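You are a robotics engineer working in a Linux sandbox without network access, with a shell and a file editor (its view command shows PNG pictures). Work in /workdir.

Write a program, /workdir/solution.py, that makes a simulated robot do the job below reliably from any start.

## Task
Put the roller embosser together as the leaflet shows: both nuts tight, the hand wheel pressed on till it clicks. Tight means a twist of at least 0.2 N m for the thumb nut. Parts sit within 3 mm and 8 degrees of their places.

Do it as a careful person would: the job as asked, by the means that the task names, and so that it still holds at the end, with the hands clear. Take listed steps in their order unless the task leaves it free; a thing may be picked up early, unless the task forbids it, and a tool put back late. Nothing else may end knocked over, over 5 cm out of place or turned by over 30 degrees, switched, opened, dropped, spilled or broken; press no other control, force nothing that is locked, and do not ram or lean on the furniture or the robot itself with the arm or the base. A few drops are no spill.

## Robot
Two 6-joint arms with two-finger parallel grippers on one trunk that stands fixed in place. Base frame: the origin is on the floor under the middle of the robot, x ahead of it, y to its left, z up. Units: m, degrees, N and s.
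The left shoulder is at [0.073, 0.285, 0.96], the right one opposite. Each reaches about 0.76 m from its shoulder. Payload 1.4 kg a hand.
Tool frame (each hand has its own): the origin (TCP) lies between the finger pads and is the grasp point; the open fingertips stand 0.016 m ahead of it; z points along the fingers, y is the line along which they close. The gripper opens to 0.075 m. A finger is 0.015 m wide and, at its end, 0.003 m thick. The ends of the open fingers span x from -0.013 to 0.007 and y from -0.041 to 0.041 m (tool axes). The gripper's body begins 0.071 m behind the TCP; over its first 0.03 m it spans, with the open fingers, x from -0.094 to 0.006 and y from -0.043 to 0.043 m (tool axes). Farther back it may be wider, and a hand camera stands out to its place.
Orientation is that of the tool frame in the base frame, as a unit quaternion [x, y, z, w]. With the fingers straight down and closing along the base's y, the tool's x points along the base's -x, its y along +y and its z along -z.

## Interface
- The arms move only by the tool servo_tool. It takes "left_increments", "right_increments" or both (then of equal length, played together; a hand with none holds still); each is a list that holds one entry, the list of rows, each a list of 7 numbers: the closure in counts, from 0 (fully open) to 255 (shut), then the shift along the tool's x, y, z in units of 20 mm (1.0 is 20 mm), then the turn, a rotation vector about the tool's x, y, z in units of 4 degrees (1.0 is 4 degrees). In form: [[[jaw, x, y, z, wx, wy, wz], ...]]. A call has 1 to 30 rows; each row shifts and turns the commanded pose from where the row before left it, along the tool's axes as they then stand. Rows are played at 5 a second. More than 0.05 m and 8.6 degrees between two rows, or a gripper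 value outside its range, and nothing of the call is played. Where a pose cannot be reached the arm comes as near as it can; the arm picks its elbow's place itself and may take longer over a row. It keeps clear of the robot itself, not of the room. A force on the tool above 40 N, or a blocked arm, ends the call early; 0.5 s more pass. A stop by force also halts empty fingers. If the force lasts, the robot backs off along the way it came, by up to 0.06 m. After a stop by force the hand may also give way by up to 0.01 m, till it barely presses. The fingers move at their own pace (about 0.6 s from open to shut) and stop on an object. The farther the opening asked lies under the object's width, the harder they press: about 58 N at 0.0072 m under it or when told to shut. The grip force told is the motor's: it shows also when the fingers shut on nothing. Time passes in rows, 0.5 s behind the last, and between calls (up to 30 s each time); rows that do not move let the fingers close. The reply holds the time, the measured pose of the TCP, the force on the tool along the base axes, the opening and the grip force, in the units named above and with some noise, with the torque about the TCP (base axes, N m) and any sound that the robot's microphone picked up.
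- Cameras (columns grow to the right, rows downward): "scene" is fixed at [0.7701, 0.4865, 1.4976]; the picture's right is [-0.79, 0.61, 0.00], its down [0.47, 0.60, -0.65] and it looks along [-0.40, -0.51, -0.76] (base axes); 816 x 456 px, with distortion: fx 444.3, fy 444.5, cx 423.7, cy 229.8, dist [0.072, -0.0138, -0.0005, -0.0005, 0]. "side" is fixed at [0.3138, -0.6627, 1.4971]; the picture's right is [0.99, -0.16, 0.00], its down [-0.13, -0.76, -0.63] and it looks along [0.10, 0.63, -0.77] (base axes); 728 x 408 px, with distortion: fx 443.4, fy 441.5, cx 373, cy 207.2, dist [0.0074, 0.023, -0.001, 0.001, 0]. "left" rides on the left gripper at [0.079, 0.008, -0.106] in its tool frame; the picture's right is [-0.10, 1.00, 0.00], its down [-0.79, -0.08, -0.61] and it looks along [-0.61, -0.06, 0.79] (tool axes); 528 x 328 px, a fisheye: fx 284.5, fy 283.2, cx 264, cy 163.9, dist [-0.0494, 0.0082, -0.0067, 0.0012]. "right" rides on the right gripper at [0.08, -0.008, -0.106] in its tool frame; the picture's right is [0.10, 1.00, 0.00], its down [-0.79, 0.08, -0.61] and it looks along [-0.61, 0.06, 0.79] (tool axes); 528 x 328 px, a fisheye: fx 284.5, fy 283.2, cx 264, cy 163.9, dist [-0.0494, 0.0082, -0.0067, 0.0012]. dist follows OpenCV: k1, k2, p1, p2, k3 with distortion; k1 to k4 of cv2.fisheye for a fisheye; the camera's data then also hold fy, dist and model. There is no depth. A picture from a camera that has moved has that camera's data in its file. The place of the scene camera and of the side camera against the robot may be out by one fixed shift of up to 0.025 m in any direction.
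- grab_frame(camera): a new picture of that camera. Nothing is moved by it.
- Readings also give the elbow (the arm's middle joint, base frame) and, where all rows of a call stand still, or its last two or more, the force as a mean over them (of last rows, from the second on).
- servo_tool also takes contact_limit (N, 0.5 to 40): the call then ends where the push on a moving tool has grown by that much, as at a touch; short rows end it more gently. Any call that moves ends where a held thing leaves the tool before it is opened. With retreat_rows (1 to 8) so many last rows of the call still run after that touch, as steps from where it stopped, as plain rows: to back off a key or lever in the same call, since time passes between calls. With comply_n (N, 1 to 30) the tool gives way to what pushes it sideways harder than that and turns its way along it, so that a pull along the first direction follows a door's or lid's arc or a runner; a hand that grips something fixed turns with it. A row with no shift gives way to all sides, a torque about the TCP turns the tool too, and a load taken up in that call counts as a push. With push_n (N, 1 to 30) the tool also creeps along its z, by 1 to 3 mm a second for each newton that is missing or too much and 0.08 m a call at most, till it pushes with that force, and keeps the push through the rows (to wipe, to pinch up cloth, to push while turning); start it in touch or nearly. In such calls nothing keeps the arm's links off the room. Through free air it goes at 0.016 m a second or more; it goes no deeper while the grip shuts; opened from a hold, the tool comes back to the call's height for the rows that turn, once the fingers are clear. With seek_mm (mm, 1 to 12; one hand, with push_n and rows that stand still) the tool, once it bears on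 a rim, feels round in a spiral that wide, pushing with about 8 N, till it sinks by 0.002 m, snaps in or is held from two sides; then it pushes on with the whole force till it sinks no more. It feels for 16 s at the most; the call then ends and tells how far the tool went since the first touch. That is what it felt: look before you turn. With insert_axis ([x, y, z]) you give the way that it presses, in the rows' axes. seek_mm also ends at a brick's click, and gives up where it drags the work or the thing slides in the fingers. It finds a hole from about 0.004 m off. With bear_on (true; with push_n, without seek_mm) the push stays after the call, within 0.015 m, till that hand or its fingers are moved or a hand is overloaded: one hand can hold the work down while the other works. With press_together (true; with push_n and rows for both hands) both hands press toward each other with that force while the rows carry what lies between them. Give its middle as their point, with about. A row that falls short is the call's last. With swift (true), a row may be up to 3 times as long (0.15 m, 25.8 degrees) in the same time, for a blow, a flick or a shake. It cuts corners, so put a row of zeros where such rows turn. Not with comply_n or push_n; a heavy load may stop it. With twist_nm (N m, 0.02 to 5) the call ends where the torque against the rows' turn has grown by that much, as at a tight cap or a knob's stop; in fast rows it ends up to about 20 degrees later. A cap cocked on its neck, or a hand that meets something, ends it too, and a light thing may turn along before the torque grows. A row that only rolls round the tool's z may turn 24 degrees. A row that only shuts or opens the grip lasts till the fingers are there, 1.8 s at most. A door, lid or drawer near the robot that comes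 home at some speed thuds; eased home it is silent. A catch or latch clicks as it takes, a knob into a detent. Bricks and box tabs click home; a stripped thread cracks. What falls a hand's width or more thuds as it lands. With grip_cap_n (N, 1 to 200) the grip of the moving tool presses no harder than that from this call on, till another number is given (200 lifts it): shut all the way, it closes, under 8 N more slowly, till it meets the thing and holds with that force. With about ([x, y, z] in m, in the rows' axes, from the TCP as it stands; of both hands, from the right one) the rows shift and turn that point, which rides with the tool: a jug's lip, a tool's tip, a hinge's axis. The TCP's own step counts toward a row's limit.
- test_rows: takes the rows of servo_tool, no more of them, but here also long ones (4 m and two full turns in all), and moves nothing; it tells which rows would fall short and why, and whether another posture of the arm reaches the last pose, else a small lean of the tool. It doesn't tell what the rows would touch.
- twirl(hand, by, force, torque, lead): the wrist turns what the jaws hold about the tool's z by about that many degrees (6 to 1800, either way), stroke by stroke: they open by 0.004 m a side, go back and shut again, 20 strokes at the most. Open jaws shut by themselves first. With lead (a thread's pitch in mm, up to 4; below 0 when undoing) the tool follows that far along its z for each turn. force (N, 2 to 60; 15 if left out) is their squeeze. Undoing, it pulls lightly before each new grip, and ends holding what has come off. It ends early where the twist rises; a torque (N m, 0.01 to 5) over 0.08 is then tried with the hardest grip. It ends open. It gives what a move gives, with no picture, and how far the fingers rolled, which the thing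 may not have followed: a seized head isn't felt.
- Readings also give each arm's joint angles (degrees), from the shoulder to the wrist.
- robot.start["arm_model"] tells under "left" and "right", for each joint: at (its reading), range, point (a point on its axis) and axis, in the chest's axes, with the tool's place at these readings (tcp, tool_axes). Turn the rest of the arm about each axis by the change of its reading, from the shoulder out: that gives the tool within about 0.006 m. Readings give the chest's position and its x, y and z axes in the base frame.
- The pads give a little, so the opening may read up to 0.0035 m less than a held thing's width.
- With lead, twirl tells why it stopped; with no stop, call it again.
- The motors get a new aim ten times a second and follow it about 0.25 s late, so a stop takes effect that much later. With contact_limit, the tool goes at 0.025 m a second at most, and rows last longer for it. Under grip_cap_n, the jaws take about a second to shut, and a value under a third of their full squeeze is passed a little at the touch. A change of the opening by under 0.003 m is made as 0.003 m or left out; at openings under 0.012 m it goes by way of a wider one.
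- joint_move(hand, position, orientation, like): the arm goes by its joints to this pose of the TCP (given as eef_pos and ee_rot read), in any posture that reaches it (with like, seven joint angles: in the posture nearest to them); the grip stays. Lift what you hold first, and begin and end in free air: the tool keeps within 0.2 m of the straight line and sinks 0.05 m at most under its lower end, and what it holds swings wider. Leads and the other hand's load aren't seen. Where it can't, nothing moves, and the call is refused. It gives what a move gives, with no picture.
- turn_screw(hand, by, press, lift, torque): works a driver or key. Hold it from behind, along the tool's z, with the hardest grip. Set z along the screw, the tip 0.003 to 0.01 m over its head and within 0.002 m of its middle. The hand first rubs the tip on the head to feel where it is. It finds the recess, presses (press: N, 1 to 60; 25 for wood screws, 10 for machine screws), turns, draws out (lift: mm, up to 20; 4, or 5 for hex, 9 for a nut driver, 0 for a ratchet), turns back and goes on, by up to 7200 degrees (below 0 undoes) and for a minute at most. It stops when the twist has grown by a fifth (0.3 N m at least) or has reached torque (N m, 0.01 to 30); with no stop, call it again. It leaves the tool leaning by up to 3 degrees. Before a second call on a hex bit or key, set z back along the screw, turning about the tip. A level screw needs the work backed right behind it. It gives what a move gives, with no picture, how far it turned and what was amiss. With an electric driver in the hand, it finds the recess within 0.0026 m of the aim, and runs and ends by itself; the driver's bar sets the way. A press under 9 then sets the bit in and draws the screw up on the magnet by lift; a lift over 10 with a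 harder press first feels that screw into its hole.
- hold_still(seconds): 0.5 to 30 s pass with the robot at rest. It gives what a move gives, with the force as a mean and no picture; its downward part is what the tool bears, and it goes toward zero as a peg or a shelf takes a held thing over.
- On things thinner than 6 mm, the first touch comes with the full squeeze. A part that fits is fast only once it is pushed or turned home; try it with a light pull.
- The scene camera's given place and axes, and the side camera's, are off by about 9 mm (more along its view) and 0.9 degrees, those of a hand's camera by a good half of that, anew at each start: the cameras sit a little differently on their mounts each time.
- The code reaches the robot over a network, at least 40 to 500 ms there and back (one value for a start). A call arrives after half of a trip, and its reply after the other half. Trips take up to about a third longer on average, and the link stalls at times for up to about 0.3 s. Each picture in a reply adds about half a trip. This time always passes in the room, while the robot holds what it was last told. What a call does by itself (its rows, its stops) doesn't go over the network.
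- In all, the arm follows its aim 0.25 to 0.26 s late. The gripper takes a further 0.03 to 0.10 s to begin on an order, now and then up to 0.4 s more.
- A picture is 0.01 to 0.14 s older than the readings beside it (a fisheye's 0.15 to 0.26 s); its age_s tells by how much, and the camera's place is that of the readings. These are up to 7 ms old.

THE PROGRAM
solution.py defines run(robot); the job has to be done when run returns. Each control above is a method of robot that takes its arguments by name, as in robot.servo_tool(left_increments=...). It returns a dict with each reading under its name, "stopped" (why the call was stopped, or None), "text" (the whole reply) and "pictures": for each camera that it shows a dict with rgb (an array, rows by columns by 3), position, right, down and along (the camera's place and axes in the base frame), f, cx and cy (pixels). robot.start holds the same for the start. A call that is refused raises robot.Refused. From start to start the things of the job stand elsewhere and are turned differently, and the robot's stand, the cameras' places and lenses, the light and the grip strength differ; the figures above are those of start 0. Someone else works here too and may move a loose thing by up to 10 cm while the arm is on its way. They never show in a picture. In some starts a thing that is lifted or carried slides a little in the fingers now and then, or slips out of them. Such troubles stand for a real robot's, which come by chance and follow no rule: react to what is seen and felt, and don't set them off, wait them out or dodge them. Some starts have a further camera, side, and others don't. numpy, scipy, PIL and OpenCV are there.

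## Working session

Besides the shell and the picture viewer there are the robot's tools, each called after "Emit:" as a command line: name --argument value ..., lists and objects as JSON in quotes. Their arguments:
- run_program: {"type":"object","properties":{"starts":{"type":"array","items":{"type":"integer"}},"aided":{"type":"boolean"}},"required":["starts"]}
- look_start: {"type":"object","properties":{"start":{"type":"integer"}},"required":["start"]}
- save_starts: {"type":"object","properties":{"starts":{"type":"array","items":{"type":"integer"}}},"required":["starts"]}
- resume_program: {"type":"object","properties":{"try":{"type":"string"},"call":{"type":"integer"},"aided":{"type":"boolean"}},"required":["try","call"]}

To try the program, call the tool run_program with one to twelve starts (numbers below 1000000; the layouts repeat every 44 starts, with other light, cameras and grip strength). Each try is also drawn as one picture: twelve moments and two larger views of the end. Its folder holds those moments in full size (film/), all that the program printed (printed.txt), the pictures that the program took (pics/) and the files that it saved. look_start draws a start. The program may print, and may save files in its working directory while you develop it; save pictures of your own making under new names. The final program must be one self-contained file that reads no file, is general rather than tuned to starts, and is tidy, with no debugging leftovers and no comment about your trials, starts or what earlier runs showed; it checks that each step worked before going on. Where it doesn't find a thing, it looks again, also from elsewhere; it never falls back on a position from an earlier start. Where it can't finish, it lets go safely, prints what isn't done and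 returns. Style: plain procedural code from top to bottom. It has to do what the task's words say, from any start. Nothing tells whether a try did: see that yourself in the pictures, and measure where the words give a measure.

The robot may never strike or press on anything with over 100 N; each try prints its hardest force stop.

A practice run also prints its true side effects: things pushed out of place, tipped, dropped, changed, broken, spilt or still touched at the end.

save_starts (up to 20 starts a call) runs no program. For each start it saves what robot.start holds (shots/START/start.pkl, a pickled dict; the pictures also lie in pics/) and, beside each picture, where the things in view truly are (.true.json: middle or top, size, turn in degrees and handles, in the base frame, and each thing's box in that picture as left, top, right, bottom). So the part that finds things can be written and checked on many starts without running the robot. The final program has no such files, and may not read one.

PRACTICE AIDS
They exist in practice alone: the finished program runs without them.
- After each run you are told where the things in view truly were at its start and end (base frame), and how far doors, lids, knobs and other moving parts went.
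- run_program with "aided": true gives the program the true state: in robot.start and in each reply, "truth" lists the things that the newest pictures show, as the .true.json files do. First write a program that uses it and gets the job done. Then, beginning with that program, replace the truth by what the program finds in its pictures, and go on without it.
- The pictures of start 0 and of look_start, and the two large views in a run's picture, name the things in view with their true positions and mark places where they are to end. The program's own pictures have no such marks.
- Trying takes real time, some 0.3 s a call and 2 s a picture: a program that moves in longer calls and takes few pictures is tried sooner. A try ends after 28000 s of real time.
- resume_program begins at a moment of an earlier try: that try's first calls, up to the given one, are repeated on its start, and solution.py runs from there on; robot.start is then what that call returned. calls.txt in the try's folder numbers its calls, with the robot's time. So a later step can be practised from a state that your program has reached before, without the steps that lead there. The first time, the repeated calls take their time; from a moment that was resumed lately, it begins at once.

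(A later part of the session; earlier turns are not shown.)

```bash
cd /workdir; cat src/l_handle.py src/m_frame.py
```

```text
# ---------------------------------------------------------------- taking a part and setting it down

# A held part's blurred outline makes it seem nearer to the camera by this much.
SEEN_NEARER = 1.1 * MM


def advance(cell, arm, tool, speed=0.08, share=1.0, **options):
    """Moves the command by what lies between the tool and a pose, so that the arm's present lag is made up for."""
    step = share * gap(arm["read"], reading_for(arm, tool))
    return play(cell, [(arm, line(arm["aim"], nudged(arm["aim"], step), speed))], **options)


def settle_at(cell, arm, tool, tolerance=0.8 * MM, tries=3):
    for _ in range(tries):
        distance, angle = apart(tool_now(arm), tool)
        if distance > tolerance or angle > 0.8:
            advance(cell, arm, tool, share=0.85)


def refit(cell, view, thing):
    """Fits a loose part to a close view. Returns whether it is still about there."""
    kind, guesses, others = thing["kind"], [], [other for other in cell["things"] if other is not thing]
    align(cell, view, thing)
    study_colours(cell, view, thing)
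    for look_alike in [np.eye(4)] + [turn(X, 180)] * (kind == "half"):
        guess = make_thing(kind, thing["pose"] @ look_alike, spread_of((3.5 * MM, 3.5 * MM, 1.5 * MM), (1.5, 1.5, 6 if kind in SLIDERS else 1.5)))
        search_thing([view], guess, others)
        settle(cell, [view], guess, others, (4, 3, 2))
        guesses.append(guess)
    if (thing["unsure"] or max(guess["support"] for guess in guesses) < LEAST_SUPPORT[kind] + 0.12) and SHAPES[kind]["radius"] < 0.04:
        turns = [pose(cell["mat"]["pose"][:3, :3]) @ one for one in orientations(kind)]
        guesses += filter(None, [fit_at(cell, [view], [evidence(view, kind)], kind, thing["pose"][:3, 3], turns, others, 0.014)])
    best = max(guesses, key=merit)
    appraise([view], best, others)
    if kind == "half":
        best["pose"] = with_groove(view, best["pose"], thing["pose"])
    else:
        best["pose"] = min((best["pose"] @ same for same in LOOK_ALIKES[kind]), key=lambda one: apart(one, thing["pose"])[1])
    there = borne_out(best, not thing["unsure"])
    thing.update(pose=best["pose"], support=best["support"], unsure=False)
    return there


def edges_from(cell, arm, tool, thing):
    """The edges of a thing that the hand's camera would show with the tool at this pose."""
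    view = dict(cell["blank view"], arm=arm, camera=tool @ arm["mount"], opening=arm["asked"])
    return edges_of(view, thing, *visible_outline(view, thing, cell["things"]))


def go_to_see(cell, arm, thing, ways, earlier=()):
    """Takes the hand to a new side from which its camera shows well where a thing is along these directions."""
    choices = []
    for aside in range(-90, 91, 30):
        for tilt in (10, 30):
            tool, cost = viewpoint(cell, arm, thing["pose"][:3, 3], 0.16 + thing["shape"]["radius"], aside, tilt)
            edges, camera = edges_from(cell, arm, tool, thing), tool @ arm["mount"]
            shown = (edges["length"] @ np.abs(edges["slope"] @ (ways @ camera[:3, :3]).T)).min() * MM
            repeats = sum(apart(camera, other["camera"])[1] < 25 for other in earlier)
            choices.append((np.log(shown + 1) - 0.01 * cost - 0.002 * apart(tool_now(arm), tool)[1] - 2 * repeats, tool))
    travel(cell, arm, max(choices, key=lambda choice: choice[0])[1])


def grasp_pose(plan):
    """The planned grasp on the part as it is now known."""
    return plan["thing"]["pose"] @ plan["symmetry"] @ plan["grasp"] @ plan["skew"]


def hover_over(cell, plan):
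    """Brings the open fingers over the part and looks at it, first from elsewhere if it is hidden from there. Returns whether it is there."""
    arm, thing = plan["arm"], plan["thing"]
    park(cell, other_arm(cell, arm))
    arm["asked"] = max(plan["opening"], 0.04)
    screened = not thing["seat"] and edges_from(cell, arm, hover_pose(grasp_pose(plan)), thing)["length"].sum() < 130
    if screened:
        go_to_see(cell, arm, thing, np.array([X, Y]))
        if not refit(cell, take_view(cell, arm), thing):
            return False
    travel(cell, arm, hover_pose(grasp_pose(plan)))
    if thing["seat"]:
        return look_at_frame(cell, arm)["frame seen"]
    if screened:
        align(cell, take_view(cell, arm))
    return screened or refit(cell, take_view(cell, arm), thing)


def take(cell, plan):
    """Closes the fingers on the part and lifts it. Returns whether it is in the hand."""
    arm, thing, tool = plan["arm"], plan["thing"], grasp_pose(plan)
    arm["asked"] = plan["opening"]
    advance(cell, arm, tool @ shift(z=-APPROACH))
    settle_at(cell, arm, tool @ shift(z=-APPROACH), 1.2 * MM, 2)
    advance(cell, arm, tool)
    settle_at(cell, arm, tool, 1.2 * MM, 1)
    set_opening(cell, arm, 0.0)
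    if not grips(arm, plan["width"]):
        thing.update(unsure=True, misses=thing["misses"] + 1)
        arm["shunned"].append(tool)
        let_go(cell, arm, plan["opening"], -APPROACH * tool[:3, 2])
        return False
    arm["in hand"] = arm["as taken"] = squared_up(inverse(tool_now(arm)) @ thing["pose"] @ plan["symmetry"], inverse(plan["grasp"]))
    arm["way back"] = {"held": tool_now(arm) @ arm["in hand"], "pose": thing["pose"], "rise": 0.0, "opening": plan["opening"]}
    arm["held"], arm["width"] = thing, plan["width"]
    thing.update(seat=None, misses=0)
    advance(cell, arm, shift(z=0.03) @ tool_now(arm))
    return True


def squared_up(in_hand, planned):
    """The pose in the hand that the closing fingers leave: as planned, but for what can slide between flat pads."""
    return nudged(planned, gap(planned, in_hand) * (1, 0, 1, 0, 1, 0))


def let_go(cell, arm, opening, away):
    """Opens the fingers, draws the hand back so far, and raises it clear of everything."""
    arm["held"] = None
    set_opening(cell, arm, opening)
    back = shift(*away) @ tool_now(arm)
    way = [reading_for(arm, tool) for tool in (back, shift(z=needed_lift(cell, arm, back)) @ back)]
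    way = [nudged(arm["aim"], gap(arm["read"], reading)) for reading in way]
    play(cell, [(arm, line(arm["aim"], way[0], 0.06) + line(way[0], way[1], 0.12))])


def move_frame(cell, where):
    """Notes a new pose of the frame, with all that is in it."""
    for thing in cell["things"]:
        if thing["seat"]:
            thing["pose"] = where @ thing["seat"]["pose"]
    cell["frame"]["pose"] = where


def fit_held(cell, view):
    """Fits the pose in the hand of what the hand holds: as it was taken, or slid in the fingers if that fits clearly better."""
    arm = view["arm"]
    tool, guesses = tool_now(arm), []
    others = [thing for thing in cell["things"] if thing is not arm["held"]]
    swivel = 1.2 if arm["held"]["kind"] in SMALL else 4
    for slide in (1, 3.5):
        spread = spread_of(np.array([1.5 * slide, 0.6, 1.2 * slide]) * MM, (1.2, swivel * slide, 1.2), tool[:3, :3])
        guess = make_thing(arm["held"]["kind"], tool @ arm["in hand"], spread)
        guess["expected"] = tool @ arm["as taken"]
        search_thing([view], guess, others)
        adjust([view], [guess], (4, 3, 3, 2, 2), others)
        guesses.append(guess)
    slid = merit(guesses[1]) > 1.5 * max(merit(guesses[0]), 0) + 15
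    best = guesses[1] if slid else guesses[0]
    if best["seen"] > 80:
        arm["in hand"] = inverse(tool) @ shift(*SEEN_NEARER * unit((best["pose"] - view["camera"])[:3, 3])) @ best["pose"]
        arm["as taken"] = arm["in hand"] if slid else arm["as taken"]
    arm["held"].update(pose=tool @ arm["in hand"], support=best["support"], seen=best["seen"])


def set_down(cell, arm, release):
    """Lays the held part down as planned or, if the arm doesn't get there, where it was taken."""
    for release in (release, arm["way back"]):
        thing, end = arm["held"], shift(z=release["rise"]) @ release["held"]
        if travel(cell, arm, shift(z=0.02) @ end @ inverse(arm["in hand"])):
            break
    view = take_view(cell, arm)
    align(cell, view, thing)
    fit_held(cell, view)
    settle_at(cell, arm, shift(z=0.008) @ end @ inverse(arm["in hand"]), 1.5 * MM)
    advance(cell, arm, shift(z=-2.5 * MM) @ end @ inverse(arm["in hand"]), 0.03)
    let_go(cell, arm, release["opening"], -0.025 * tool_now(arm)[:3, 2])
    thing["pose"], thing["unsure"] = release["pose"], apart(release["pose"], release["held"])[1] > 5


def look_for(cell, thing):
    """Forgets where a part was and looks for it, beginning there."""
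    forget(cell, thing)
    search(cell, thing["kind"], thing["pose"][:3, 3] * (1, 1, 0) + cell["mat"]["pose"][2, 3] * Z)


def pick_up(cell, plan):
    """Looks at the part, and takes it if it lies as planned. Returns whether it is in the hand."""
    thing, before = plan["thing"], plan["thing"]["pose"]
    there = hover_over(cell, plan)
    distance, angle = apart(before, thing["pose"])
    if there and distance < 0.008 and angle < 10 and take(cell, plan):
        return True
    if not there or thing["misses"] > 1 and not thing["seat"]:
        cell["mirages"] += [before[:3, 3], thing["pose"][:3, 3]]
        look_for(cell, thing)
    return False


def recover(cell, plan):
    """After a slip: raises the empty hand and looks for the part."""
    let_go(cell, plan["arm"], plan["opening"], 0.02 * Z)
    look_for(cell, plan["thing"])


def lay_aside(cell, thing, avoid):
    """Moves a part to a free spot that is clear of the things to be avoided."""
    for _ in range(4):
        plan = any(other is thing for other in cell["things"]) and plan_aside(cell, thing, avoid)
        try:
            if plan and pick_up(cell, plan):
                set_down(cell, plan["arm"], plan["release"])
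                return
        except Slip:
            recover(cell, plan)


def make_room(cell, thing):
    """Moves the nearest loose part, if it may be in the hand's way, to about half the frame's length from this one."""
    points = apply(thing["pose"], thing["shape"]["points"])
    gaps = [(distance_to(other["shape"]["pieces"], apply(inverse(other["pose"]), points)).min(), other)
            for other in loose_parts(cell) if other is not thing]
    for room, other in sorted(gaps, key=lambda pair: pair[0])[:1]:
        if room < 0.06:
            lay_aside(cell, other, [make_thing("frame", shift(*thing["pose"][:3, 3]) @ pose(cell["mat"]["pose"][:3, :3]))])


def look_at_frame(cell, arm):
    """Takes a view and fits the frame, the hand's place and the pose of what it holds. Returns the view."""
    view = take_view(cell, arm)
    frame = make_thing("frame", cell["frame"]["pose"], spread_of((2.5 * MM, 2.5 * MM, 0.01 * MM), (0.01, 0.01, 1)))
    others = [thing for thing in cell["things"] if thing is not cell["frame"]]
    view["camera"] = tool_now(arm) @ arm["mount"]
    frame = fit_camera(view, [frame], others, (4, 3, 3, 2, 2), 0.38)[0]
    view["frame seen"] = frame["support"] > LEAST_SUPPORT["frame"] or frame["seen"] < 150
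    cell["frame"]["support"] = frame["support"]
    if view["frame seen"]:
        move_frame(cell, frame["pose"])
        arm["beyond"] = gap(true_tool(arm, arm["read"]), view["camera"] @ inverse(arm["mount"]))
    view["camera"] = tool_now(arm) @ arm["mount"]
    if arm["held"]:
        fit_held(cell, view)
    return view


# ---------------------------------------------------------------- sliding the frame to where both hands reach it

WORK_SPOT, WORK_YAWS = np.array([0.39, 0.0]), (122, 114, 107)
# With its aim this far above the grasp, the soft arm bears a good half of the frame's weight.
EASING = 0.024


def clamp_fits(cell, where, spare):
    """Whether the hand wheel can be pressed with the frame at this pose or that much nearer to the robot."""
    return all(clamp_costs(cell, shift(-nearer) @ where).min() < 20 for nearer in (0, spare))


def working_place(cell):
    """The pose for the frame: near the robot, with room to turn there, and with its back to the right arm."""
    spots = apply(cell["mat"]["pose"], [(x * MM, y * MM, 0) for x in range(-100, 53, 8) for y in range(-128, 129, 16)])
    costs = (((spots[:, :2] - WORK_SPOT) / (0.06, 0.1)) ** 2).sum(1) + 9 * (spots[:, 0] < WORK_SPOT[0] - 0.008)
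    for thing in cell["things"] + [cell["rests"]]:
        if thing is not cell["frame"] and not thing["seat"]:
            points = apply(thing["pose"], thing["shape"]["points"][::6])
            room = np.linalg.norm(spots[:, None, :2] - points[:, :2], axis=2).min(1) - np.linalg.norm(BASE_HALF)
            costs += np.minimum((np.maximum(0.05 - room, 0) / 0.025) ** 4, 0.7 if thing["kind"] in SMALL else np.inf)
    ranked = sorted((cost + 0.02 * (WORK_YAWS[0] - yaw), k, yaw) for k, cost in enumerate(costs) for yaw in WORK_YAWS)
    places = [shift(*spots[k]) @ turn(Z, yaw) for _, k, yaw in ranked[:120]]
    return next((place for spare in (0.015, 0.006) for place in places if clamp_fits(cell, place, spare)), places[0])


def frame_path(start, end):
    """Poses of the frame while it first slides and then turns."""
    step = gap(start, end) * (1, 1, 0, 0, 0, 1)
    slides, turns = int(np.linalg.norm(step[:3]) / 0.009) + 1, int(np.degrees(abs(step[5])) / 4.5) + 1
    shares = [(k / slides, 0) for k in range(slides)] + [(1, k / turns) for k in range(turns)] + [(1, 1)]
    return np.array([nudged(start, step * np.repeat(share, 3)) for share in shares])


def in_the_way(thing, path):
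    points = apply(thing["pose"], thing["shape"]["points"][::6])
    gaps = [np.linalg.norm(np.maximum(np.abs(apply(inverse(one), points)[:, :2]) - BASE_HALF, 0), axis=1).min() for one in path]
    return min(gaps) < min(0.02, gaps[0] - 0.003) or gaps[-1] < 0.025


def post_grasps(cell):
    """Grasps on the frame's tall posts, with their widths, whose open fingers are clear of the frame and of what is in it."""
    found = []
    frame = [make_thing("frame", np.eye(4))] + [make_thing(thing["kind"], thing["seat"]["pose"]) for thing in cell["things"] if thing["seat"]]
    for x in (-SLOT_X, SLOT_X):
        for axis, width, y in ((0, 12, AXIS_Y - STUD_Y), (0, 12, AXIS_Y + STUD_Y), (1, 60, AXIS_Y)):
            for tilt in range(-40, 41, 10):
                for closing in np.outer((1, -1), np.eye(3)[axis]):
                    along = -spin(np.radians(tilt) * closing) @ Z
                    tool = pose(np.transpose([np.cross(closing, along), closing, along]), np.array([x, y, 74]) * MM) @ shift(4 * MM)
                    opening = min((width + 22) * MM, 0.075)
                    if outer_points(tool[None], [opening])[0, :, 2].min() > 0.052 and needed_rise(tool, opening, frame, -along, 4 * MM) <= 0:
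                        found.append((tool, width * MM, opening))
    return found


def plan_drag(cell, path):
    """The arm and grasp that take the frame farthest along its path, and the part of the path that they manage."""
    grasps, choices = post_grasps(cell), []
    if not grasps:
        return None
    tools = path @ np.array([grasp for grasp, _, _ in grasps])[:, None]
    all_costs = reach_costs(cell, tools.reshape(-1, 4, 4)).reshape(2, len(grasps), -1)
    for arm, arm_costs in zip(cell["arms"], all_costs):
        for grasp, costs in zip(grasps, arm_costs):
            count = np.argmax(np.r_[costs > 22, True])
            if count:
                choices.append((count - 0.1 * costs[:count].max() - 0.1 * costs[0], count, arm, grasp))
    best = None
    for mark, count, arm, (grasp, width, opening) in sorted(choices, key=lambda choice: -choice[0]):
        if best and mark <= best["mark"]:
            break
        free = next((k for k in range(0, count, 3) if needed_rise(path[k] @ grasp, opening, [STAND, cell["leaflet"]], Z, 0.022) > 0), count + 2) - 2
        if free > 1 and (not best or mark - count + free > best["mark"]):
            best = {"mark": mark - count + free, "path": path[:free], "thing": cell["frame"], "arm": arm, "grasp": grasp,
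                    "width": width, "opening": opening, "symmetry": np.eye(4), "skew": np.eye(4)}
    return best


def drag(cell, plan):
    """Takes the frame by a post, lifts that end off the mat, slides it along the planned path and lets it go."""
    arm, frame = plan["arm"], cell["frame"]
    settle_at(cell, arm, grasp_pose(plan) @ shift(z=-0.04), 2 * MM, 1)
    advance(cell, arm, grasp_pose(plan))
    set_opening(cell, arm, 0.0)
    if grips(arm, plan["width"]):
        in_hand, sag = inverse(tool_now(arm)) @ frame["pose"], gap(arm["read"], arm["aim"])
        tools = [one @ inverse(in_hand) for one in frame_path(frame["pose"], plan["path"][-1])]
        way = [shift(z=EASING) @ nudged(reading_for(arm, tool), sag) for tool in tools]
        moving = play(cell, [(arm, line(arm["aim"], way[0], 0.06) + way + way[-1:])])
        for _ in range(3):
            behind = gap(tool_now(arm) @ in_hand, plan["path"][-1]) * (1, 1, 0, 0, 0, 1)
            if moving and (np.linalg.norm(behind[:2]) > 8 * MM or abs(behind[5]) > np.radians(3)):
                pivot = (arm["aim"] @ in_hand)[:3, 3]
                moving = play(cell, [(arm, line(arm["aim"], nudged(arm["aim"], 0.8 * behind, pivot), 0.05))])
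        rested = tool_now(arm) @ in_hand
        move_frame(cell, shift(*rested[:2, 3], frame["pose"][2, 3]) @ turn(Z, heading(rested[:3, 0])))
        play(cell, [(arm, line(arm["aim"], nudged(reading_for(arm, frame["pose"] @ inverse(in_hand)), sag), 0.04))])
    let_go(cell, arm, plan["opening"], -0.05 * tool_now(arm)[:3, 2])


def fit_frame(cell, view, doubt):
    """Fits the frame, which may be so far (m) from where it was. Returns whether the view bears it out."""
    guess = make_thing("frame", cell["frame"]["pose"], spread_of((doubt, doubt, 0.01 * MM), (0.01, 0.01, 500 * doubt)))
    others = [thing for thing in cell["things"] if thing is not cell["frame"]]
    search_thing([view], guess, others)
    adjust([view], [guess], (5, 4, 3, 3, 2, 2), others)
    if guess["support"] > LEAST_SUPPORT["frame"]:
        move_frame(cell, guess["pose"])
    return guess["support"] > LEAST_SUPPORT["frame"]


def find_frame(cell):
    """Looks at the frame, and searches for it if it isn't there."""
    frame = cell["frame"]
    spot = apply(frame["pose"], 0.04 * Z)
    view = view_of(cell, best_viewer(cell, spot), spot, 0.25)
    align(cell, view, frame)
    if not fit_frame(cell, view, 0.008):
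        built = [thing for thing in cell["things"] if thing is frame or thing["seat"]]
        cell["things"] = [thing for thing in cell["things"] if not (thing is frame or thing["seat"])]
        search(cell, "frame", frame["pose"][:3, 3])
        if missing(cell, "frame"):
            raise Trouble("the frame was not found")
        found = cell["things"].pop()
        cell["things"] += built
        move_frame(cell, found["pose"])


def bring_frame(cell):
    """Slides and turns the frame to its working place, first laying aside what is in its way."""
    goal, frame = working_place(cell), cell["frame"]
    for _ in range(8):
        distance, angle = apart(frame["pose"], goal)
        if distance < 0.022 and angle < 10 and clamp_fits(cell, frame["pose"], 0.006):
            return
        path = frame_path(frame["pose"], goal)
        ghosts = [make_thing("frame", one) for one in path[::-6]]
        for thing in [thing for thing in loose_parts(cell) if thing["kind"] in SMALL and in_the_way(thing, path)]:
            lay_aside(cell, thing, ghosts)
        plan = plan_drag(cell, path)
        if not plan:
            return
        arm = plan["arm"]
        park(cell, other_arm(cell, arm))
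        arm["asked"] = plan["opening"]
        travel(cell, arm, grasp_pose(plan) @ shift(z=-0.06))
        if look_at_frame(cell, arm)["frame seen"]:
            drag(cell, plan)
        find_frame(cell)
```

```bash
cd /workdir; cat src/j_survey.py src/m_seat.py
```

```text
# ---------------------------------------------------------------- surveying the table

NEARLY_SHUT = 0.014
SURVEY_SPOTS = {"left": [(-50, 270), (140, 330), (80, 60), (-110, 60)],
                "right": [(-110, -80), (60, -170), (-70, -270), (150, -400), (20, -440), (-120, -430)]}


def first_views(cell):
    """The pictures of the start and one from each arm's resting place. They tell how the cameras sit and where the mat is."""
    views = [make_view(arm, cell["robot"].start["pictures"][arm["hand"]], arm["opening"]) for arm in cell["arms"]]
    ways = []
    for arm in cell["arms"]:
        arm["asked"] = NEARLY_SHUT
        way = through_joints(arm, park_joints(arm))
        ways.append((arm, way + way[-1:]))
    play(cell, ways)
    return views + [take_view(cell, arm) for arm in cell["arms"]]


def view_of(cell, arm, spot, distance, aside=0):
    park(cell, other_arm(cell, arm))
    if not arm["held"]:
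        arm["asked"] = NEARLY_SHUT
    travel(cell, arm, viewpoint(cell, arm, spot, distance, aside)[0])
    return take_view(cell, arm)


def tour(cell, arm, aside=0):
    return [view_of(cell, arm, apply(cell["mat"]["pose"], (x * MM, y * MM, 0)), 0.29, aside) for x, y in SURVEY_SPOTS[arm["hand"]]]


def best_viewer(cell, spot):
    return min((arm for arm in cell["arms"] if not arm["held"]), key=lambda arm: np.linalg.norm(spot - arm["shoulder"]))


def fit_camera(view, things, others, reaches, enough):
    """Fits a view's camera and copies of the things in it, searching more widely unless they match well enough. Returns the copies."""
    start, best = view["camera"], None
    for width in (1, 2.5):
        view["camera"], copies = start, [dict(thing) for thing in things]
        search_camera(view, copies, copies + others, spread_of(2 * MM * width, 0.5 * width))
        adjust([view], copies, reaches, copies + others, CAMERA_SPREAD * width ** 1.5)
        match = sum(thing["seen"] * thing["support"] for thing in copies) / sum(thing["seen"] for thing in copies)
        if not best or match > best[0] + 0.1:
            best = match, view["camera"], copies
        if match > enough:
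            break
    view["match"], view["camera"], copies = best
    return copies


def align(cell, view, doubted=None):
    """Fits a view's camera to the mat and to the parts that lie where they are known to."""
    known = [thing for thing in cell["things"] if thing is not doubted and not (thing["seat"] and doubted is cell["frame"])
             and np.linalg.norm(thing["pose"][:3, 3] - view["camera"][:3, 3]) < 0.33 + thing["shape"]["radius"]]
    fit_camera(view, [dict(thing, spread=spread_of(0.7 * MM, 0.5)) for thing in [cell["mat"]] + known], [], (3, 3, 2), 0.5)
    view["arm"]["beyond"] = gap(true_tool(view["arm"], view["read"]), view["camera"] @ inverse(view["arm"]["mount"]))


def prepare(cell, view):
    align(cell, view)
    study_colours(cell, view)
    return view


def missing(cell, kind):
    return COUNTS[kind] - sum(thing["kind"] == kind for thing in cell["things"])


def accept(cell, views, thing):
    """Adds a part to those known, if it is borne out and in no other's place. Returns whether it did."""
    if not thing or not borne_out(thing) or thing["colour"] < -0.55 and thing["distinct"] < 0.22:
        return False
    if any(overlap(thing, other) for other in cell["things"]):
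        return False
    if thing["distinct"] < 0.25 and any(np.linalg.norm(place - thing["pose"][:3, 3]) < 0.025 for place in cell["mirages"]):
        return False
    if thing["kind"] in ("flower", "wheel") and thing["pose"][:3, 0] @ (cell["mat"]["pose"][:3, 1] - 2 * Z) > 0:
        thing["pose"] = thing["pose"] @ turn(Z, 180)
    cell["things"].append(thing)
    for view in views:
        cover(view, thing["shape"]["pieces"], thing["pose"], thing["shape"]["radius"])
    return True


def find_parts(cell, views, kind, closer_looks=0):
    """Finds the missing parts of a kind in the views, taking so many closer views of places that are in doubt."""
    images, small = [evidence(view, kind) for view in views], SHAPES[kind]["radius"] < 0.04
    for place, turns in likely_places(cell, views, images, kind, 2 * missing(cell, kind) + 3):
        taken = any(distance_to(thing["shape"]["pieces"], apply(inverse(thing["pose"]), place + 0.01 * Z)[None])[0] < 0.006 for thing in cell["things"])
        if missing(cell, kind) and not taken:
            if closer_looks > 0:
                views.append(prepare(cell, view_of(cell, best_viewer(cell, place), place, 0.19 if small else 0.25, 30)))
                images.append(evidence(views[-1], kind))
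            thing = fit_at(cell, views, images, kind, place, turns, cell["things"], 0.02 if kind == "double" else 0.008)
            if not accept(cell, views, thing) and closer_looks > 0 and small and thing and thing["colour"] > -0.2:
                accept(cell, views, fit_at(cell, views, images, kind, place, propped(turns), cell["things"]))
            closer_looks -= 1


def fit_together(cell, views):
    """Fits the mat, the parts, the cameras and the arms' errors to each other."""
    mat, things = cell["mat"], cell["things"]
    mat["spread"] = spread_of(4 * MM, (0.001, 0.001, 2))
    for thing in things:
        level = np.abs(thing["pose"][2, :3]).max() > np.cos(np.radians(0.5)) and thing["kind"] != "bridge"
        thing["spread"] = spread_of(4 * MM, (0.1, 0.1, 4) if level else 4)
    for arm in cell["arms"]:
        arm["error"] = usual_error(arm)
    adjust(views, [mat] + things, (4, 4, 3, 2, 2, 2), things, CAMERA_SPREAD, cell["arms"])
    cell.update({kind: make_thing(kind, mat["pose"]) for kind in ("ground", "rests", "rim")})
    cell["leaflet"] = make_thing("leaflet", mat["pose"] @ LEAFLET_ON_MAT)


def study_views(cell, views):
    for arm in cell["arms"]:
        find_white(arm, [view for view in views if view["arm"] is arm])
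    cell["mat"] = find_mat(views)
    align_with_mat(views, cell["mat"], cell["arms"])
    fit_together(cell, views)
    for view in views:
        study_colours(cell, view)
    for kind in COUNTS:
        find_parts(cell, views, kind)
        if kind in ("frame", "feed", "half", "nut"):
            for view in views:
                align(cell, view)
            fit_together(cell, views)
    for arm in cell["arms"]:
        arm["error weights"] = 0.5 * (arm["fit weights"] + arm["error weights"])


def survey(cell):
    """Finds the mat and the parts, and learns by how much each arm's readings are out."""
    views = first_views(cell)
    for arm in cell["arms"]:
        own = [view for view in views if view["arm"] is arm]
        find_mount(arm, own)
        find_white(arm, own)
    cell["mat"] = find_mat(views)
    if not cell["mat"]:
        raise Trouble("the mat with the kit was not found")
    for arm in cell["arms"]:
        views += tour(cell, arm)
    study_views(cell, views)
    for kind in COUNTS:
        if missing(cell, kind):
            find_parts(cell, views, kind, 3)
    if missing(cell, "frame"):
        search(cell, "frame")
    if missing(cell, "frame"):
        raise Trouble("the frame was not found")
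    cell["frame"] = next(thing for thing in cell["things"] if thing["kind"] == "frame")


def loose_parts(cell):
    return [thing for thing in cell["things"] if thing["kind"] != "frame" and not thing["seat"]]


def forget(cell, thing):
    cell["things"] = [other for other in cell["things"] if other is not thing]


def find_again(cell, views, kind):
    """Finds the missing parts of a kind in the views, and first those that the views show to have been moved."""
    moved = []
    for thing in loose_parts(cell):
        guess = make_thing(thing["kind"], thing["pose"], spread_of(MM, 1))
        nearest = sorted(views, key=lambda view: apart(view["camera"], thing["pose"])[0])[:3]
        adjust(nearest, [guess], (3, 2, 2), [other for other in cell["things"] if other is not thing])
        if guess["seen"] > 150 and guess["support"] < 0.8 * LEAST_SUPPORT[thing["kind"]]:
            forget(cell, thing)
            moved.append(thing["kind"])
    for view in views:
        study_colours(cell, view)
    for one in COUNTS:
        if one == kind or one in moved:
            find_parts(cell, views, one)


def search(cell, kind, near=None):
    """Looks for a missing part: round the place where it was, then over the whole table, each time from other sides."""
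    for aside in (0, 40, -40):
        views = []
        if near is not None:
            views += [prepare(cell, view_of(cell, best_viewer(cell, near), near + offset * Y, 0.3, aside)) for offset in (0.04, -0.04)]
            find_again(cell, views, kind)
        if missing(cell, kind):
            views += [prepare(cell, view) for arm in cell["arms"] if not arm["held"] for view in tour(cell, arm, aside)]
            find_again(cell, views, kind)
        if missing(cell, kind):
            find_parts(cell, views, kind, 4)
        if not missing(cell, kind):
            return
        cell["mirages"] = []


# ---------------------------------------------------------------- putting parts into the frame

# How far a nut slides onto its stud before the thread takes it.
NUT_LEAD_IN = 4 * MM
# Where a part is first held and looked at (mm): so far beside its way in, and so far before it would touch.
FIRST_HOVER = {"feed": (0, -15, 15), "wheel": (0, 0, 40)}
# How far short of its place a part may be let go; the others slide home by themselves once they are guided.
MOST_SHORT = {"bridge": 4 * MM, "feed": 4 * MM, "wheel": 6 * MM}
# Spots at which a part is tried (mm), along and across the camera's line of sight; distances along it are seen less well.
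TRIAL_SPOTS = [(0, 0), (1.5, 0), (-1.3, 0), (3, 0), (0.7, 1.3), (0.7, -1.3), (-2.7, 0), (0.4, 0),
               (2.2, 1.3), (2.2, -1.3), (4.4, 0), (-0.8, 1.3), (-0.8, -1.3), (0.7, 2.6), (0.7, -2.6), (1, 0)]


def guide_axes(kind):
    """Two directions across the way on which a part goes in, and the direction that it comes from, in the frame's axes."""
    return np.transpose([Y, Z, X]) if kind == "wheel" else np.eye(3)


def tool_for(cell, arm, place, rise, aside=(0, 0)):
    """The tool pose that has the held part so far off a place given in the frame's own axes."""
    return cell["frame"]["pose"] @ shift(*guide_axes(arm["held"]["kind"]) @ np.r_[aside, rise]) @ place @ inverse(arm["in hand"])


def offset_now(cell, arm, place):
    """From a place in the frame to the held part, along its guide axes."""
    return (apply(inverse(cell["frame"]["pose"]), arm["held"]["pose"][:3, 3]) - place[:3, 3]) @ guide_axes(arm["held"]["kind"])


def steer(cell, arm, place, shifts, speed=0.04):
    """Takes the command through these shifts along the held part's guide axes. Returns the part's offset after that."""
    axes = cell["frame"]["pose"][:3, :3] @ guide_axes(arm["held"]["kind"])
    aims = [arm["aim"]] + [shift(*axes @ one) @ arm["aim"] for one in shifts]
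    play(cell, [(arm, [step for a, b in zip(aims, aims[1:]) for step in line(a, b, speed)])])
    return offset_now(cell, arm, place)


def ring(radius):
    """Shifts that go once round and back to the middle."""
    return [radius * spin(angle * Z) @ X for angle in np.arange(7) * np.pi / 3] + [np.zeros(3)]


def enter(cell, arm, place, entry, aside):
    """Lowers the held part in small steps, keeping it in line, and feels round where it rests. Returns the rise that it gets to."""
    offsets = [offset_now(cell, arm, place)]
    while offsets[-1][2] > entry - 2 * MM and len(offsets) < 14:
        offsets.append(steer(cell, arm, place, [np.r_[0.6 * (aside - offsets[-1][:2]), -3.5 * MM]]))
        span = 2 if offsets[-1][2] < entry + 4 * MM else 4
        if len(offsets) > span and offsets[-1 - span][2] - offsets[-1][2] < 2 * MM:
            break
    for radius in (4 * MM, 6 * MM):
        if offsets[-1][2] > entry - 2 * MM:
            offsets.append(steer(cell, arm, place, ring(radius)))
    return offsets[-1][2]


def slide_down(cell, arm, place, goal, lean=0.0):
    """Slides the guided part down to a rise, leaning so far along the first guide axis. Returns the rise that it gets to."""
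    level = rise = offset_now(cell, arm, place)[2]
    lowest, stalls = goal - (4 if goal > 1.5 * MM else 6) * MM, 0
    while rise > goal + 1.5 * MM and stalls < (2 if rise < goal + 8 * MM else 4):
        step, before = np.array([lean, 0, max(level - 18 * MM, rise - 20 * MM, lowest) - level]), rise
        level, lean = level + step[2], 0.0
        rise = steer(cell, arm, place, [step + aside for aside in ring(stalls * 2.5 * MM)] if stalls else [step], 0.045)[2]
        stalls += before - rise < 1.5 * MM or level <= lowest
    return rise


def slip_past_collar(cell, arm, place, goal):
    """A bearing may land on the collar of the roller under it: then it drags the roller inward and comes down again."""
    outward, rise = np.sign(place[0, 3]) * X, offset_now(cell, arm, place)[2]
    for attempt in range(3):
        if rise > goal + 3.5 * MM or rise > 3.3 * MM and attempt == 0:
            dragging = [-4 * Z, -4 * Z - 13 * outward, 13 * Z - 4 * outward, 13 * Z + 2 * outward, np.zeros(3)]
            rise = steer(cell, arm, place, np.array(dragging) * MM)[2]
    return rise


def entry_rise(kind, place):
    """The rise over its place at which a part comes level with the top of the posts or pins, or with the end of the stub."""
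    if kind == "wheel":
        return 14 * MM
    top = {"bridge": STUD_TOP, "nut": STUD_TOP, "feed": FEED_PIN_TOP}.get(kind, POST_TOP) * MM
    return top - (place[2, 3] - COLLAR if kind in ROLLERS else apply(place, SHAPES[kind]["corners"])[:, 2].min())


def near_hole(arm):
    """The held feed plate's hole that is next to the fingers, in the plate's own axes."""
    return FEED_X * MM * np.sign(inverse(arm["in hand"])[0, 3]) * X


def tipped(arm, place, degrees):
    """The feed plate's place, turned about its near hole so that the far end is up."""
    return place @ nudged(np.eye(4), np.r_[0, 0, 0, np.radians(degrees) * np.cross(Z, unit(near_hole(arm)))], near_hole(arm))


def swing_onto_pin(cell, arm, place):
    """With the feed plate's near hole on its pin, lowers the far end and swings it to and fro over the other pin."""
    levelling = gap(arm["held"]["pose"], cell["frame"]["pose"] @ tipped(arm, place, -1))[3:]
    pivot = apply(arm["aim"] @ arm["in hand"], near_hole(arm))
    aims = [arm["aim"]] + [nudged(arm["aim"], np.r_[-7 * MM * Z, levelling + np.radians(swing) * Z], pivot) for swing in (0, 3, -3, 2, 0)]
    play(cell, [(arm, [step for a, b in zip(aims, aims[1:]) for step in line(a, b, 0.03, 1.2)])])


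def line_up(cell, arm, place, rise, aside=(0, 0)):
    """Brings the held part to rest over its place, looking again after each long correction. Returns whether the frame is there."""
    for _ in range(3):
        if not look_at_frame(cell, arm)["frame seen"]:
            return False
        distance, angle = apart(tool_now(arm), tool_for(cell, arm, place, rise, aside))
        settle_at(cell, arm, tool_for(cell, arm, place, rise, aside), 1.2 * MM, 2)
        if distance < 0.015 and angle < 3:
            break
    return True


def bring_home(cell, arm, place, entry, goal):
    """Takes a part that seems to have found its way in down to a rise. Returns whether it got far enough to be let go."""
    kind = arm["held"]["kind"]
    over_roller = kind == "double" or kind == "half" and place[2, 3] > 0.05
    far_enough = MOST_SHORT.get(kind, max(goal + 3.5 * MM, entry - 8 * MM))
    if kind == "feed":
        swing_onto_pin(cell, arm, place)
    if slide_down(cell, arm, place, goal, 3 * MM * np.sign(place[0, 3]) * over_roller) < far_enough and over_roller:
        slip_past_collar(cell, arm, place, goal)
    if kind == "wheel":
        look_at_frame(cell, arm)
    return offset_now(cell, arm, place)[2] < far_enough


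def feel_way_in(cell, arm, place, entry, goal):
    """Tries the held part at its place and at spots round it, till it is guided and goes home. Returns whether it did."""
    kind, rim = arm["held"]["kind"], entry
    entering = tipped(arm, place, 3) if kind == "feed" else place
    sight = unit((arm["held"]["pose"] - tool_now(arm) @ arm["mount"])[:3, 3] @ cell["frame"]["pose"][:3, :3] @ guide_axes(kind)[:, :2])
    for along, across in TRIAL_SPOTS:
        aside = (along * sight + across * sight[::-1] * (-1, 1)) * MM
        if not line_up(cell, arm, entering, rim + 7 * MM, aside):
            break
        rise = enter(cell, arm, entering, rim, aside)
        if rise < rim - 2 * MM and bring_home(cell, arm, place, entry, goal):
            return True
        rim = max(entry, min(rise, entry + 3 * MM))
        settle_at(cell, arm, tool_for(cell, arm, entering, rim + 11 * MM), 4 * MM)
    return False


def put_in(cell, plan, seat_pose):
    """Puts the held part into its place and lets it go. Returns whether it did."""
    arm, kind = plan["arm"], plan["thing"]["kind"]
    place = seat_pose @ plan["release"]["symmetry"]
    entry, hover = entry_rise(kind, place), np.array(FIRST_HOVER.get(kind, (0, 0, 15))) * MM
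    travel(cell, arm, tool_for(cell, arm, place, entry + hover[2], hover[:2]))
    if kind in ROLLERS:
        if not line_up(cell, arm, place, entry + 5 * MM):
            return False
        entry = COLLAR - 2 * MM
        advance(cell, arm, tool_for(cell, arm, place, entry + 14 * MM), 0.05)
    if not feel_way_in(cell, arm, place, entry, {"nut": entry - NUT_LEAD_IN, "wheel": 2 * MM}.get(kind, plan["release"]["rise"])):
        arm["shunned"].append(tool_now(arm))
        return False
    let_go(cell, arm, plan["release"]["opening"], 0.02 * Z)
    return True
```

```bash
cd /workdir; cat src/h_robot.py src/n_nuts.py src/o_wheel.py
```

```text
# ---------------------------------------------------------------- moving the arms

class Trouble(Exception):
    """A step can't be done; the message says why."""


class Slip(Exception):
    """The held part has left the fingers."""


def take_in(cell, reply):
    """Notes the readings of a reply. Returns whether the call ran to its end."""
    cell["reply"] = reply
    cell["clicked"] |= any(sound in reply["text"] for sound in ("snap", "click"))
    for arm in cell["arms"]:
        hand = arm["hand"]
        arm["read"] = pose(Rotation.from_quat(reply[hand + "_ee_rot"]).as_matrix(), reply[hand + "_eef_pos"])
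        arm["opening"] = reply[hand + "_grip_width"]
        if arm["held"]:
            arm["held"]["pose"] = tool_now(arm) @ arm["in hand"]
    return not reply.get("stopped")


def tool_now(arm):
    """Where the tool truly is: by the arm's error, and by what the newest picture showed beyond that."""
    return nudged(true_tool(arm, arm["read"]), arm["beyond"])


def reading_for(arm, tool):
    return tool_at(arm, read_joints(arm, nudged(tool, -arm["beyond"])))


def rows_through(arm, readings):
    steps = [inverse(a) @ b for a, b in zip([arm["aim"]] + readings, readings)]
    jaw = float(np.clip(255 * (1 - arm["asked"] / 0.075), 0, 255))
    return [[jaw] + (step[:3, 3] / 0.02).tolist() + (np.degrees(spin_of(step)) / 4).tolist() for step in steps]


def grips(arm, width):
    """Whether the shut fingers have something of this width between them."""
    return max(width - 4.2 * MM, 0.7 * MM) < arm["opening"] < width + 2 * MM


def play(cell, paths, **options):
    """Commands arms through lists of poses, given as they are to read. Returns whether it ran to the end."""
    limits = (0.7, 25) if options.get("swift") else (0.24, 8.4)
    paths = [(arm, [step for a, b in zip([arm["aim"]] + readings, readings) for step in line(a, b, *limits)]) for arm, readings in paths]
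    count = max(len(readings) for _, readings in paths)
    paths = [(arm, list(readings) + [readings[-1]] * (count - len(readings))) for arm, readings in paths]
    for first in range(0, count, 30):
        rows = {arm["hand"] + "_increments": [rows_through(arm, readings[first:first + 30])] for arm, readings in paths}
        finished = take_in(cell, cell["robot"].servo_tool(**rows, **options))
        for arm, readings in paths:
            arm["aim"] = readings[first:first + 30][-1] if finished else arm["read"]
            if arm["held"] and ("left the tool" in str(cell["reply"]["stopped"]) or not grips(arm, arm["width"])):
                arm["held"] = None
                raise Slip()
        if not finished:
            return False
    return True


def line(start, end, speed=0.1, degrees=6):
    """Poses a row apart on the straight way, at about that speed (m/s) and with at most so many degrees a row."""
    distance, angle = apart(start, end)
    count = int(max(distance / (0.2 * speed), angle / degrees)) + 1
    return [nudged(start, gap(start, end) * (k + 1) / count) for k in range(count)]


def set_opening(cell, arm, opening):
    """Opens or shuts the fingers, and waits till they are there or press on something."""
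    arm["asked"] = opening
    for _ in range(3):
        play(cell, [(arm, [arm["aim"]])])
        if abs(arm["opening"] - opening) < 3.5 * MM or arm["opening"] > opening and cell["reply"][arm["hand"] + "_finger_force"] > 20:
            return


def take_view(cell, arm):
    reply = cell["robot"].grab_frame(camera=arm["hand"])
    return make_view(arm, reply["pictures"][arm["hand"]], arm["opening"])


def make_cell(robot):
    """The robot with its arms, the parts of the kit as far as they are known, and the fixed surroundings."""
    arms = [{"hand": hand, "held": None, "beyond": np.zeros(6), "shunned": []} for hand in ("left", "right")]
    cell = {"robot": robot, "arms": arms, "things": [], "mirages": [], "grasps": {}, "clicked": False}
    take_in(cell, robot.start)
    for arm in arms:
        swing_axis = robot.start["arm_model"][arm["hand"]]["point"][0]
        arm["shoulder"] = np.array([swing_axis[0], swing_axis[1], 0]) + robot.start["chest position"][2] * Z
        arm["error"], arm["error weights"] = usual_error(arm), first_error_weights(arm)
        arm["given mount"] = arm["mount"] = inverse(arm["read"]) @ given_pose(robot.start["pictures"][arm["hand"]])
        arm["aim"], arm["asked"] = arm["read"], arm["opening"]
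    cell["blank view"] = {"rgb": robot.start["pictures"]["left"]["rgb"], "lens": robot.start["pictures"]["left"]}
    return cell


def through_joints(arm, waypoints):
    """Poses a row apart while the joints go through these sets of readings, slowly at both ends."""
    waypoints = np.vstack([joints_at(arm, arm["aim"]), waypoints])
    places = np.linspace(0, len(waypoints) - 1, 4 * len(waypoints) + 5)
    fine = np.transpose([np.interp(places, np.arange(len(waypoints)), joint) for joint in waypoints.T])
    tools = tool_at(arm, fine)
    rows = np.cumsum([0] + [max(distance / 0.044, angle / 7.6, 1e-6) for distance, angle in map(apart, tools[:-1], tools[1:])])
    paces = np.ones(int(rows[-1] + 2.2))
    paces[0] = paces[-1] = 0.4
    marks = np.cumsum(paces) / paces.sum() * rows[-1]
    return list(tool_at(arm, np.transpose([np.interp(marks, rows, joint) for joint in fine.T])))


def needed_lift(cell, arm, tool):
    """By how much the tool has to be raised for it, and what it holds, to pass safely over everything near it."""
    points = gripper_shape(arm["asked"])["points"][::3]
    if arm["held"]:
        points = np.vstack([points, apply(arm["in hand"], arm["held"]["shape"]["points"][::8])])
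    points = apply(tool, points)
    on_mat = apply(inverse(cell["mat"]["pose"]), points)
    floor = np.full(len(points), 0.035 if cell["things"] else 0.125)
    before_leaflet = (on_mat[:, 1] > -0.40) & (on_mat[:, 1] < 0.34)
    floor = np.maximum(floor, before_leaflet * np.minimum(2 * (on_mat[:, 0] - 0.158), 0.28))
    floor = np.maximum(floor, (points[:, 0] < 0.172) * (0.88 - cell["mat"]["pose"][2, 3]))
    for thing in cell["things"]:
        if thing is not arm["held"]:
            corners = thing["shape"]["corners"]
            local = apply(inverse(thing["pose"]), points * (1, 1, 0) + thing["pose"][2, 3] * Z)
            near = np.linalg.norm(local - np.clip(local, corners.min(0), corners.max(0)), axis=1) < 0.035
            floor = np.maximum(floor, near * (apply(thing["pose"], corners)[:, 2].max() - cell["mat"]["pose"][2, 3] + 0.014))
    return max((floor - on_mat[:, 2]).max(), 0.0)


def way_to(cell, arm, tool):
    """Poses a row apart: up as far as needed, over whatever lies between, and down to the tool pose."""
    start, end = joints_at(arm, tool_now(arm)), joints_at(arm, tool)
    tools = tool_at(arm, np.linspace(start, end, int(np.degrees(np.abs(end - start).max()) / 3.5) + 3))
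    lifts = np.array([needed_lift(cell, arm, one) for one in tools])
    steps = np.abs(np.subtract.outer(np.arange(len(lifts)), np.arange(len(lifts))))
    lifts = (lifts - 0.012 * np.maximum(steps - 1, 0)).max(1)
    raised = [shift(z=lift) @ tools[0] for lift in np.arange(0.015, lifts[0], 0.015)]
    raised += [shift(z=lift) @ one for lift, one in zip(lifts, tools)]
    raised += [shift(z=lift) @ tool for lift in np.arange(0, lifts[-1] + 1e-6, 0.015)[::-1]]
    return through_joints(arm, within_limits(arm, np.array(raised)))


def within_limits(arm, tools):
    """The joint readings for these poses; a pose beyond the wrist's range is tipped about the fingertips."""
    highest = JOINT_HIGH[3] - max(joint_errors(arm["error"], np.radians([0, 30, 70, 80, 0, 0]))[3], 0) + np.radians(1)
    for _ in range(6):
        joints = read_joints(arm, tools)
        tips = np.maximum(joints[:, 3] - highest, 0) + np.maximum(JOINT_LOW[2] - np.radians(2) - joints[:, 2], 0) / 2
        tools = np.array([nudged(one, np.r_[0, 0, 0, 0.6 * tip * np.sin(swing), -0.6 * tip * np.cos(swing), 0], apply(one, 0.016 * Z))
                          for one, tip, swing in zip(tools, np.minimum(tips, 0.3), joints[:, 0])])
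    return np.clip(read_joints(arm, tools), JOINT_LOW - np.radians(3), JOINT_HIGH + np.radians(3))


def cut_short(arm):
    """Whether the arm is farther from its aim than it trails in free air; the robot drops what it can't reach."""
    distance, angle = apart(arm["aim"], arm["read"])
    return distance > 0.014 or angle > 2.2


def travel(cell, arm, tool, rest=1):
    """Takes the tool to a pose over whatever lies between. Returns whether it got there."""
    for _ in range(3):
        if cut_short(arm):
            arm["aim"] = arm["read"]
        readings = way_to(cell, arm, tool)
        arm["beyond"] = np.zeros(6)
        if play(cell, [(arm, readings + readings[-1:] * rest)]) and not cut_short(arm):
            return True
    arm["shunned"].append(tool)
    return False


def park_joints(arm):
    return np.radians([20 * np.sign(arm["shoulder"][1]), 0, 95, 76, 0, 0])


def park(cell, arm):
    tool = true_tool(arm, tool_at(arm, park_joints(arm)))
    if apart(tool_now(arm), tool)[0] > 0.02:
        travel(cell, arm, tool, 0)


def other_arm(cell, arm):
    return cell["arms"][arm is cell["arms"][0]]


def viewpoint(cell, arm, spot, distance, aside=0, tilt=-10):
    """A tool pose from which the hand's camera sees the spot above the fingers, and what that pose costs."""
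    ray = arm["mount"][:3, :3] @ unit(np.array([0, -0.3, 1]))
    headings, tilts = [grid.ravel() for grid in np.meshgrid(np.arange(-90, 91, 15), np.arange(-10, 51, 5))]
    rotations = Rotation.from_euler("ZY", np.c_[headings + heading(spot - arm["shoulder"]), -tilts], degrees=True).as_matrix() @ DOWN
    tools = np.array([pose(rotation, spot - rotation @ (arm["mount"][:3, 3] + distance * ray)) for rotation in rotations])
    costs = np.abs(tilts - tilt) + 0.4 * np.abs(headings - aside) + 30 * np.maximum(2 - joint_room(arm, tools), 0)
    costs += 3000 * np.maximum(0.16 - np.hypot(*(tools[:, :2, 3] - arm["shoulder"][:2]).T), 0)
    eyes = tools[:, :3, :3] @ arm["mount"][:3, 3] + tools[:, :3, 3]
    costs += 60 * blocked(STAND["shape"]["pieces"], eyes, spot - 0.05 * X)
    best = np.argsort(costs)[:12]
    lifts = np.array([needed_lift(cell, arm, tools[k]) for k in best])
    choice = np.argmin(costs[best] + 500 * lifts)
    return shift(z=lifts[choice]) @ tools[best[choice]], costs[best[choice]]


# ---------------------------------------------------------------- running the thumb nuts down

NUT_OPEN, NUT_HELD, NUT_LOST = 0.043, 0.0215, 0.0222
# A nut goes down a millimetre a turn, and takes about six turns.
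NUT_TRAVEL = 6 * MM


def longest_run(good):
    """Start and length of the longest row of true values."""
    edges = np.flatnonzero(np.diff(np.r_[0, good, 0]))
    starts, lengths = edges[::2], edges[1::2] - edges[::2]
    return (starts[lengths.argmax()], lengths.max()) if len(starts) else (0, 0)


def stroke_for(arm, middle):
    """Tool poses 5 degrees apart, clockwise, on the longest turn that the arm can give a nut whose middle is there."""
    best, headings = [], np.arange(0, -720, -5)
    for tilt in (0, 10, -10, 20, -20, 30, -30):
        leaning = turn(Y, tilt) @ pose(DOWN) @ shift(0.08 * MM * tilt, 0, -14.5 * MM)
        grasp = shift(z=-MM - apply(leaning, FINGER_POINTS[:5])[:, 2].min()) @ leaning
        tools = np.array([shift(*middle) @ turn(Z, angle) @ grasp for angle in headings])
        start, length = longest_run(joint_room(arm, tools) > 4)
        if min(length, 37) > len(best) + 4:
            best = list(tools[start + max(length - 37, 0) // 2:][:min(length, 37)])
    return best


def twist_lag(arm):
    """By how many degrees the hand trails a clockwise command; the wrist gives a degree for about 0.115 N m."""
    return np.degrees(gap(arm["aim"], arm["read"])[5])


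def tighten(cell, arm, most):
    """Turns the nut on with the hardest grip till it takes about 0.4 N m, by so many degrees at most. Returns whether it did."""
    set_opening(cell, arm, 0.0)
    start = arm["read"]
    for _ in range(20):
        aim = nudged(arm["aim"], np.r_[np.zeros(5), np.radians(twist_lag(arm) - 7)], apply(arm["aim"], 0.012 * Z))
        if apart(start, aim)[1] > most or not play(cell, [(arm, [aim] * 2)]) or arm["opening"] < 0.018:
            return False
        if twist_lag(arm) > 3.3 and cell["reply"][arm["hand"] + "_wrist_torque"][2] > 0.38:
            return True
    return False


def run_down(cell, arm, nut, stroke):
    """Turns the nut stroke by stroke, quickly for the first five turns, and tightens it. Returns whether it got tight."""
    lead, strain, snug = (arm["aim"] - stroke[0])[:3, 3], np.zeros(3), False
    for _ in range(10 * 72 // len(stroke)):
        aims = [shift(*lead + strain * k / len(stroke)) @ reading for k, reading in enumerate(stroke)]
        if snug and tighten(cell, arm, min(5 * len(stroke), 85)):
            return True
        if not snug:
            arm["asked"] = NUT_HELD
            play(cell, [(arm, [arm["aim"]] + aims[::-4 if nut["turns"] < 5.1 else -2][::-1])], swift=True, twist_nm=0.15)
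            if arm["opening"] < NUT_LOST:
                return False
        snug = not snug and (bool(cell["reply"]["stopped"]) or twist_lag(arm) > 2)
        strain += 0.5 * gap(arm["aim"], arm["read"])[:3] * (1, 1, 0)
        here = np.argmin([apart(arm["aim"], aim)[1] for aim in aims])
        nut["turns"] += here / 72
        arm["asked"] = NUT_OPEN
        play(cell, [(arm, [arm["aim"]] * 2 + aims[:here + 1:4][::-1])], swift=True)
        lead += 0.5 * gap(arm["read"], grip_height(nut) @ stroke[0])[:3]
    return False


def grip_height(nut):
    """The fingers take a nut higher up while it is still high on its stud."""
    return shift(z=0.5 * max(NUT_TRAVEL - nut["turns"] * MM, 0))


def screw_down(cell, nut):
    """Brings a hand over a nut on its stud and screws it down. Returns the arm, and whether the nut got tight."""
    middle = (cell["frame"]["pose"] @ nut["seat"]["pose"])[:3, 3]
    arm, tools = max(((arm, stroke_for(arm, middle)) for arm in cell["arms"]),
                     key=lambda choice: len(choice[1]) - 20 * np.linalg.norm(middle - choice[0]["shoulder"]))
    if len(tools) < 14:
        raise Trouble("a thumb nut is out of reach")
    park(cell, other_arm(cell, arm))
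    arm["asked"] = NUT_OPEN
    travel(cell, arm, shift(z=0.022) @ tools[0])
    look_at_frame(cell, arm)
    tools = [shift(*((cell["frame"]["pose"] @ nut["seat"]["pose"])[:3, 3] - middle)) @ tool for tool in tools]
    settle_at(cell, arm, grip_height(nut) @ tools[0], 1.2 * MM)
    tight = run_down(cell, arm, nut, [reading_for(arm, tool) for tool in tools])
    let_go(cell, arm, NUT_OPEN, 0.02 * Z)
    return arm, tight


# ---------------------------------------------------------------- pressing the hand wheel home

CLAMP_OPEN = 0.066
CLAMP_BACK = shift(z=-0.022)


def clamp_poses():
    """Tool poses in the frame that have one fingertip behind the post and the other on the face of the hand wheel."""
    found = []
    for tilt, y, z in ((24, 34, 37), (31, 31.5, 42), (40, 29, 43)):
        along = -spin(np.radians(-tilt) * X) @ Z
        found.append(pose(np.transpose([np.cross(-X, along), -X, along]), np.array([92.5, y, z]) * MM - 0.016 * along))
    return np.array(found)


def clamp_costs(cell, where):
    """For each arm and clamping pose, what it costs with the frame at that pose."""
    tools = where @ clamp_poses()
    crowded = [needed_rise(tool @ CLAMP_BACK, CLAMP_OPEN, [STAND], Z, 4 * MM) > 0 for tool in tools]
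    return reach_costs(cell, tools) + np.where(crowded, np.inf, 0)


def press_wheel(cell, attempt):
    """Squeezes the hand wheel onto its stub, against the post, in another way at each attempt. Returns whether it has clicked home."""
    costs = clamp_costs(cell, cell["frame"]["pose"])
    if not np.isfinite(costs.min()):
        raise Trouble("the hand wheel can't be reached for pressing")
    side, choice = np.unravel_index(np.argsort(costs, None)[attempt % (costs < costs.min() + 25).sum()], costs.shape)
    arm, clamp = cell["arms"][side], shift(y=-0.4 * attempt * MM) @ clamp_poses()[choice]
    park(cell, other_arm(cell, arm))
    arm["asked"] = CLAMP_OPEN
    travel(cell, arm, cell["frame"]["pose"] @ shift(z=0.06) @ clamp @ CLAMP_BACK)
    look_at_frame(cell, arm)
    tool = cell["frame"]["pose"] @ clamp
    settle_at(cell, arm, shift(z=0.05) @ tool @ CLAMP_BACK, 1.5 * MM, 2)
    settle_at(cell, arm, tool @ CLAMP_BACK, 1.5 * MM, 2)
    advance(cell, arm, tool, 0.04)
    settle_at(cell, arm, tool, 1.5 * MM, 2)
    set_opening(cell, arm, 0.0)
    if not cell["clicked"]:
        rocking = [nudged(arm["aim"], np.r_[np.zeros(3), np.radians(degrees) * Z], apply(arm["aim"], 0.012 * Z)) for degrees in (2, 4, 0, -2, -4, 0)]
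        play(cell, [(arm, rocking)])
    let_go(cell, arm, CLAMP_OPEN, tool[:3, :3] @ CLAMP_BACK[:3, 3])
    return cell["clicked"]
```

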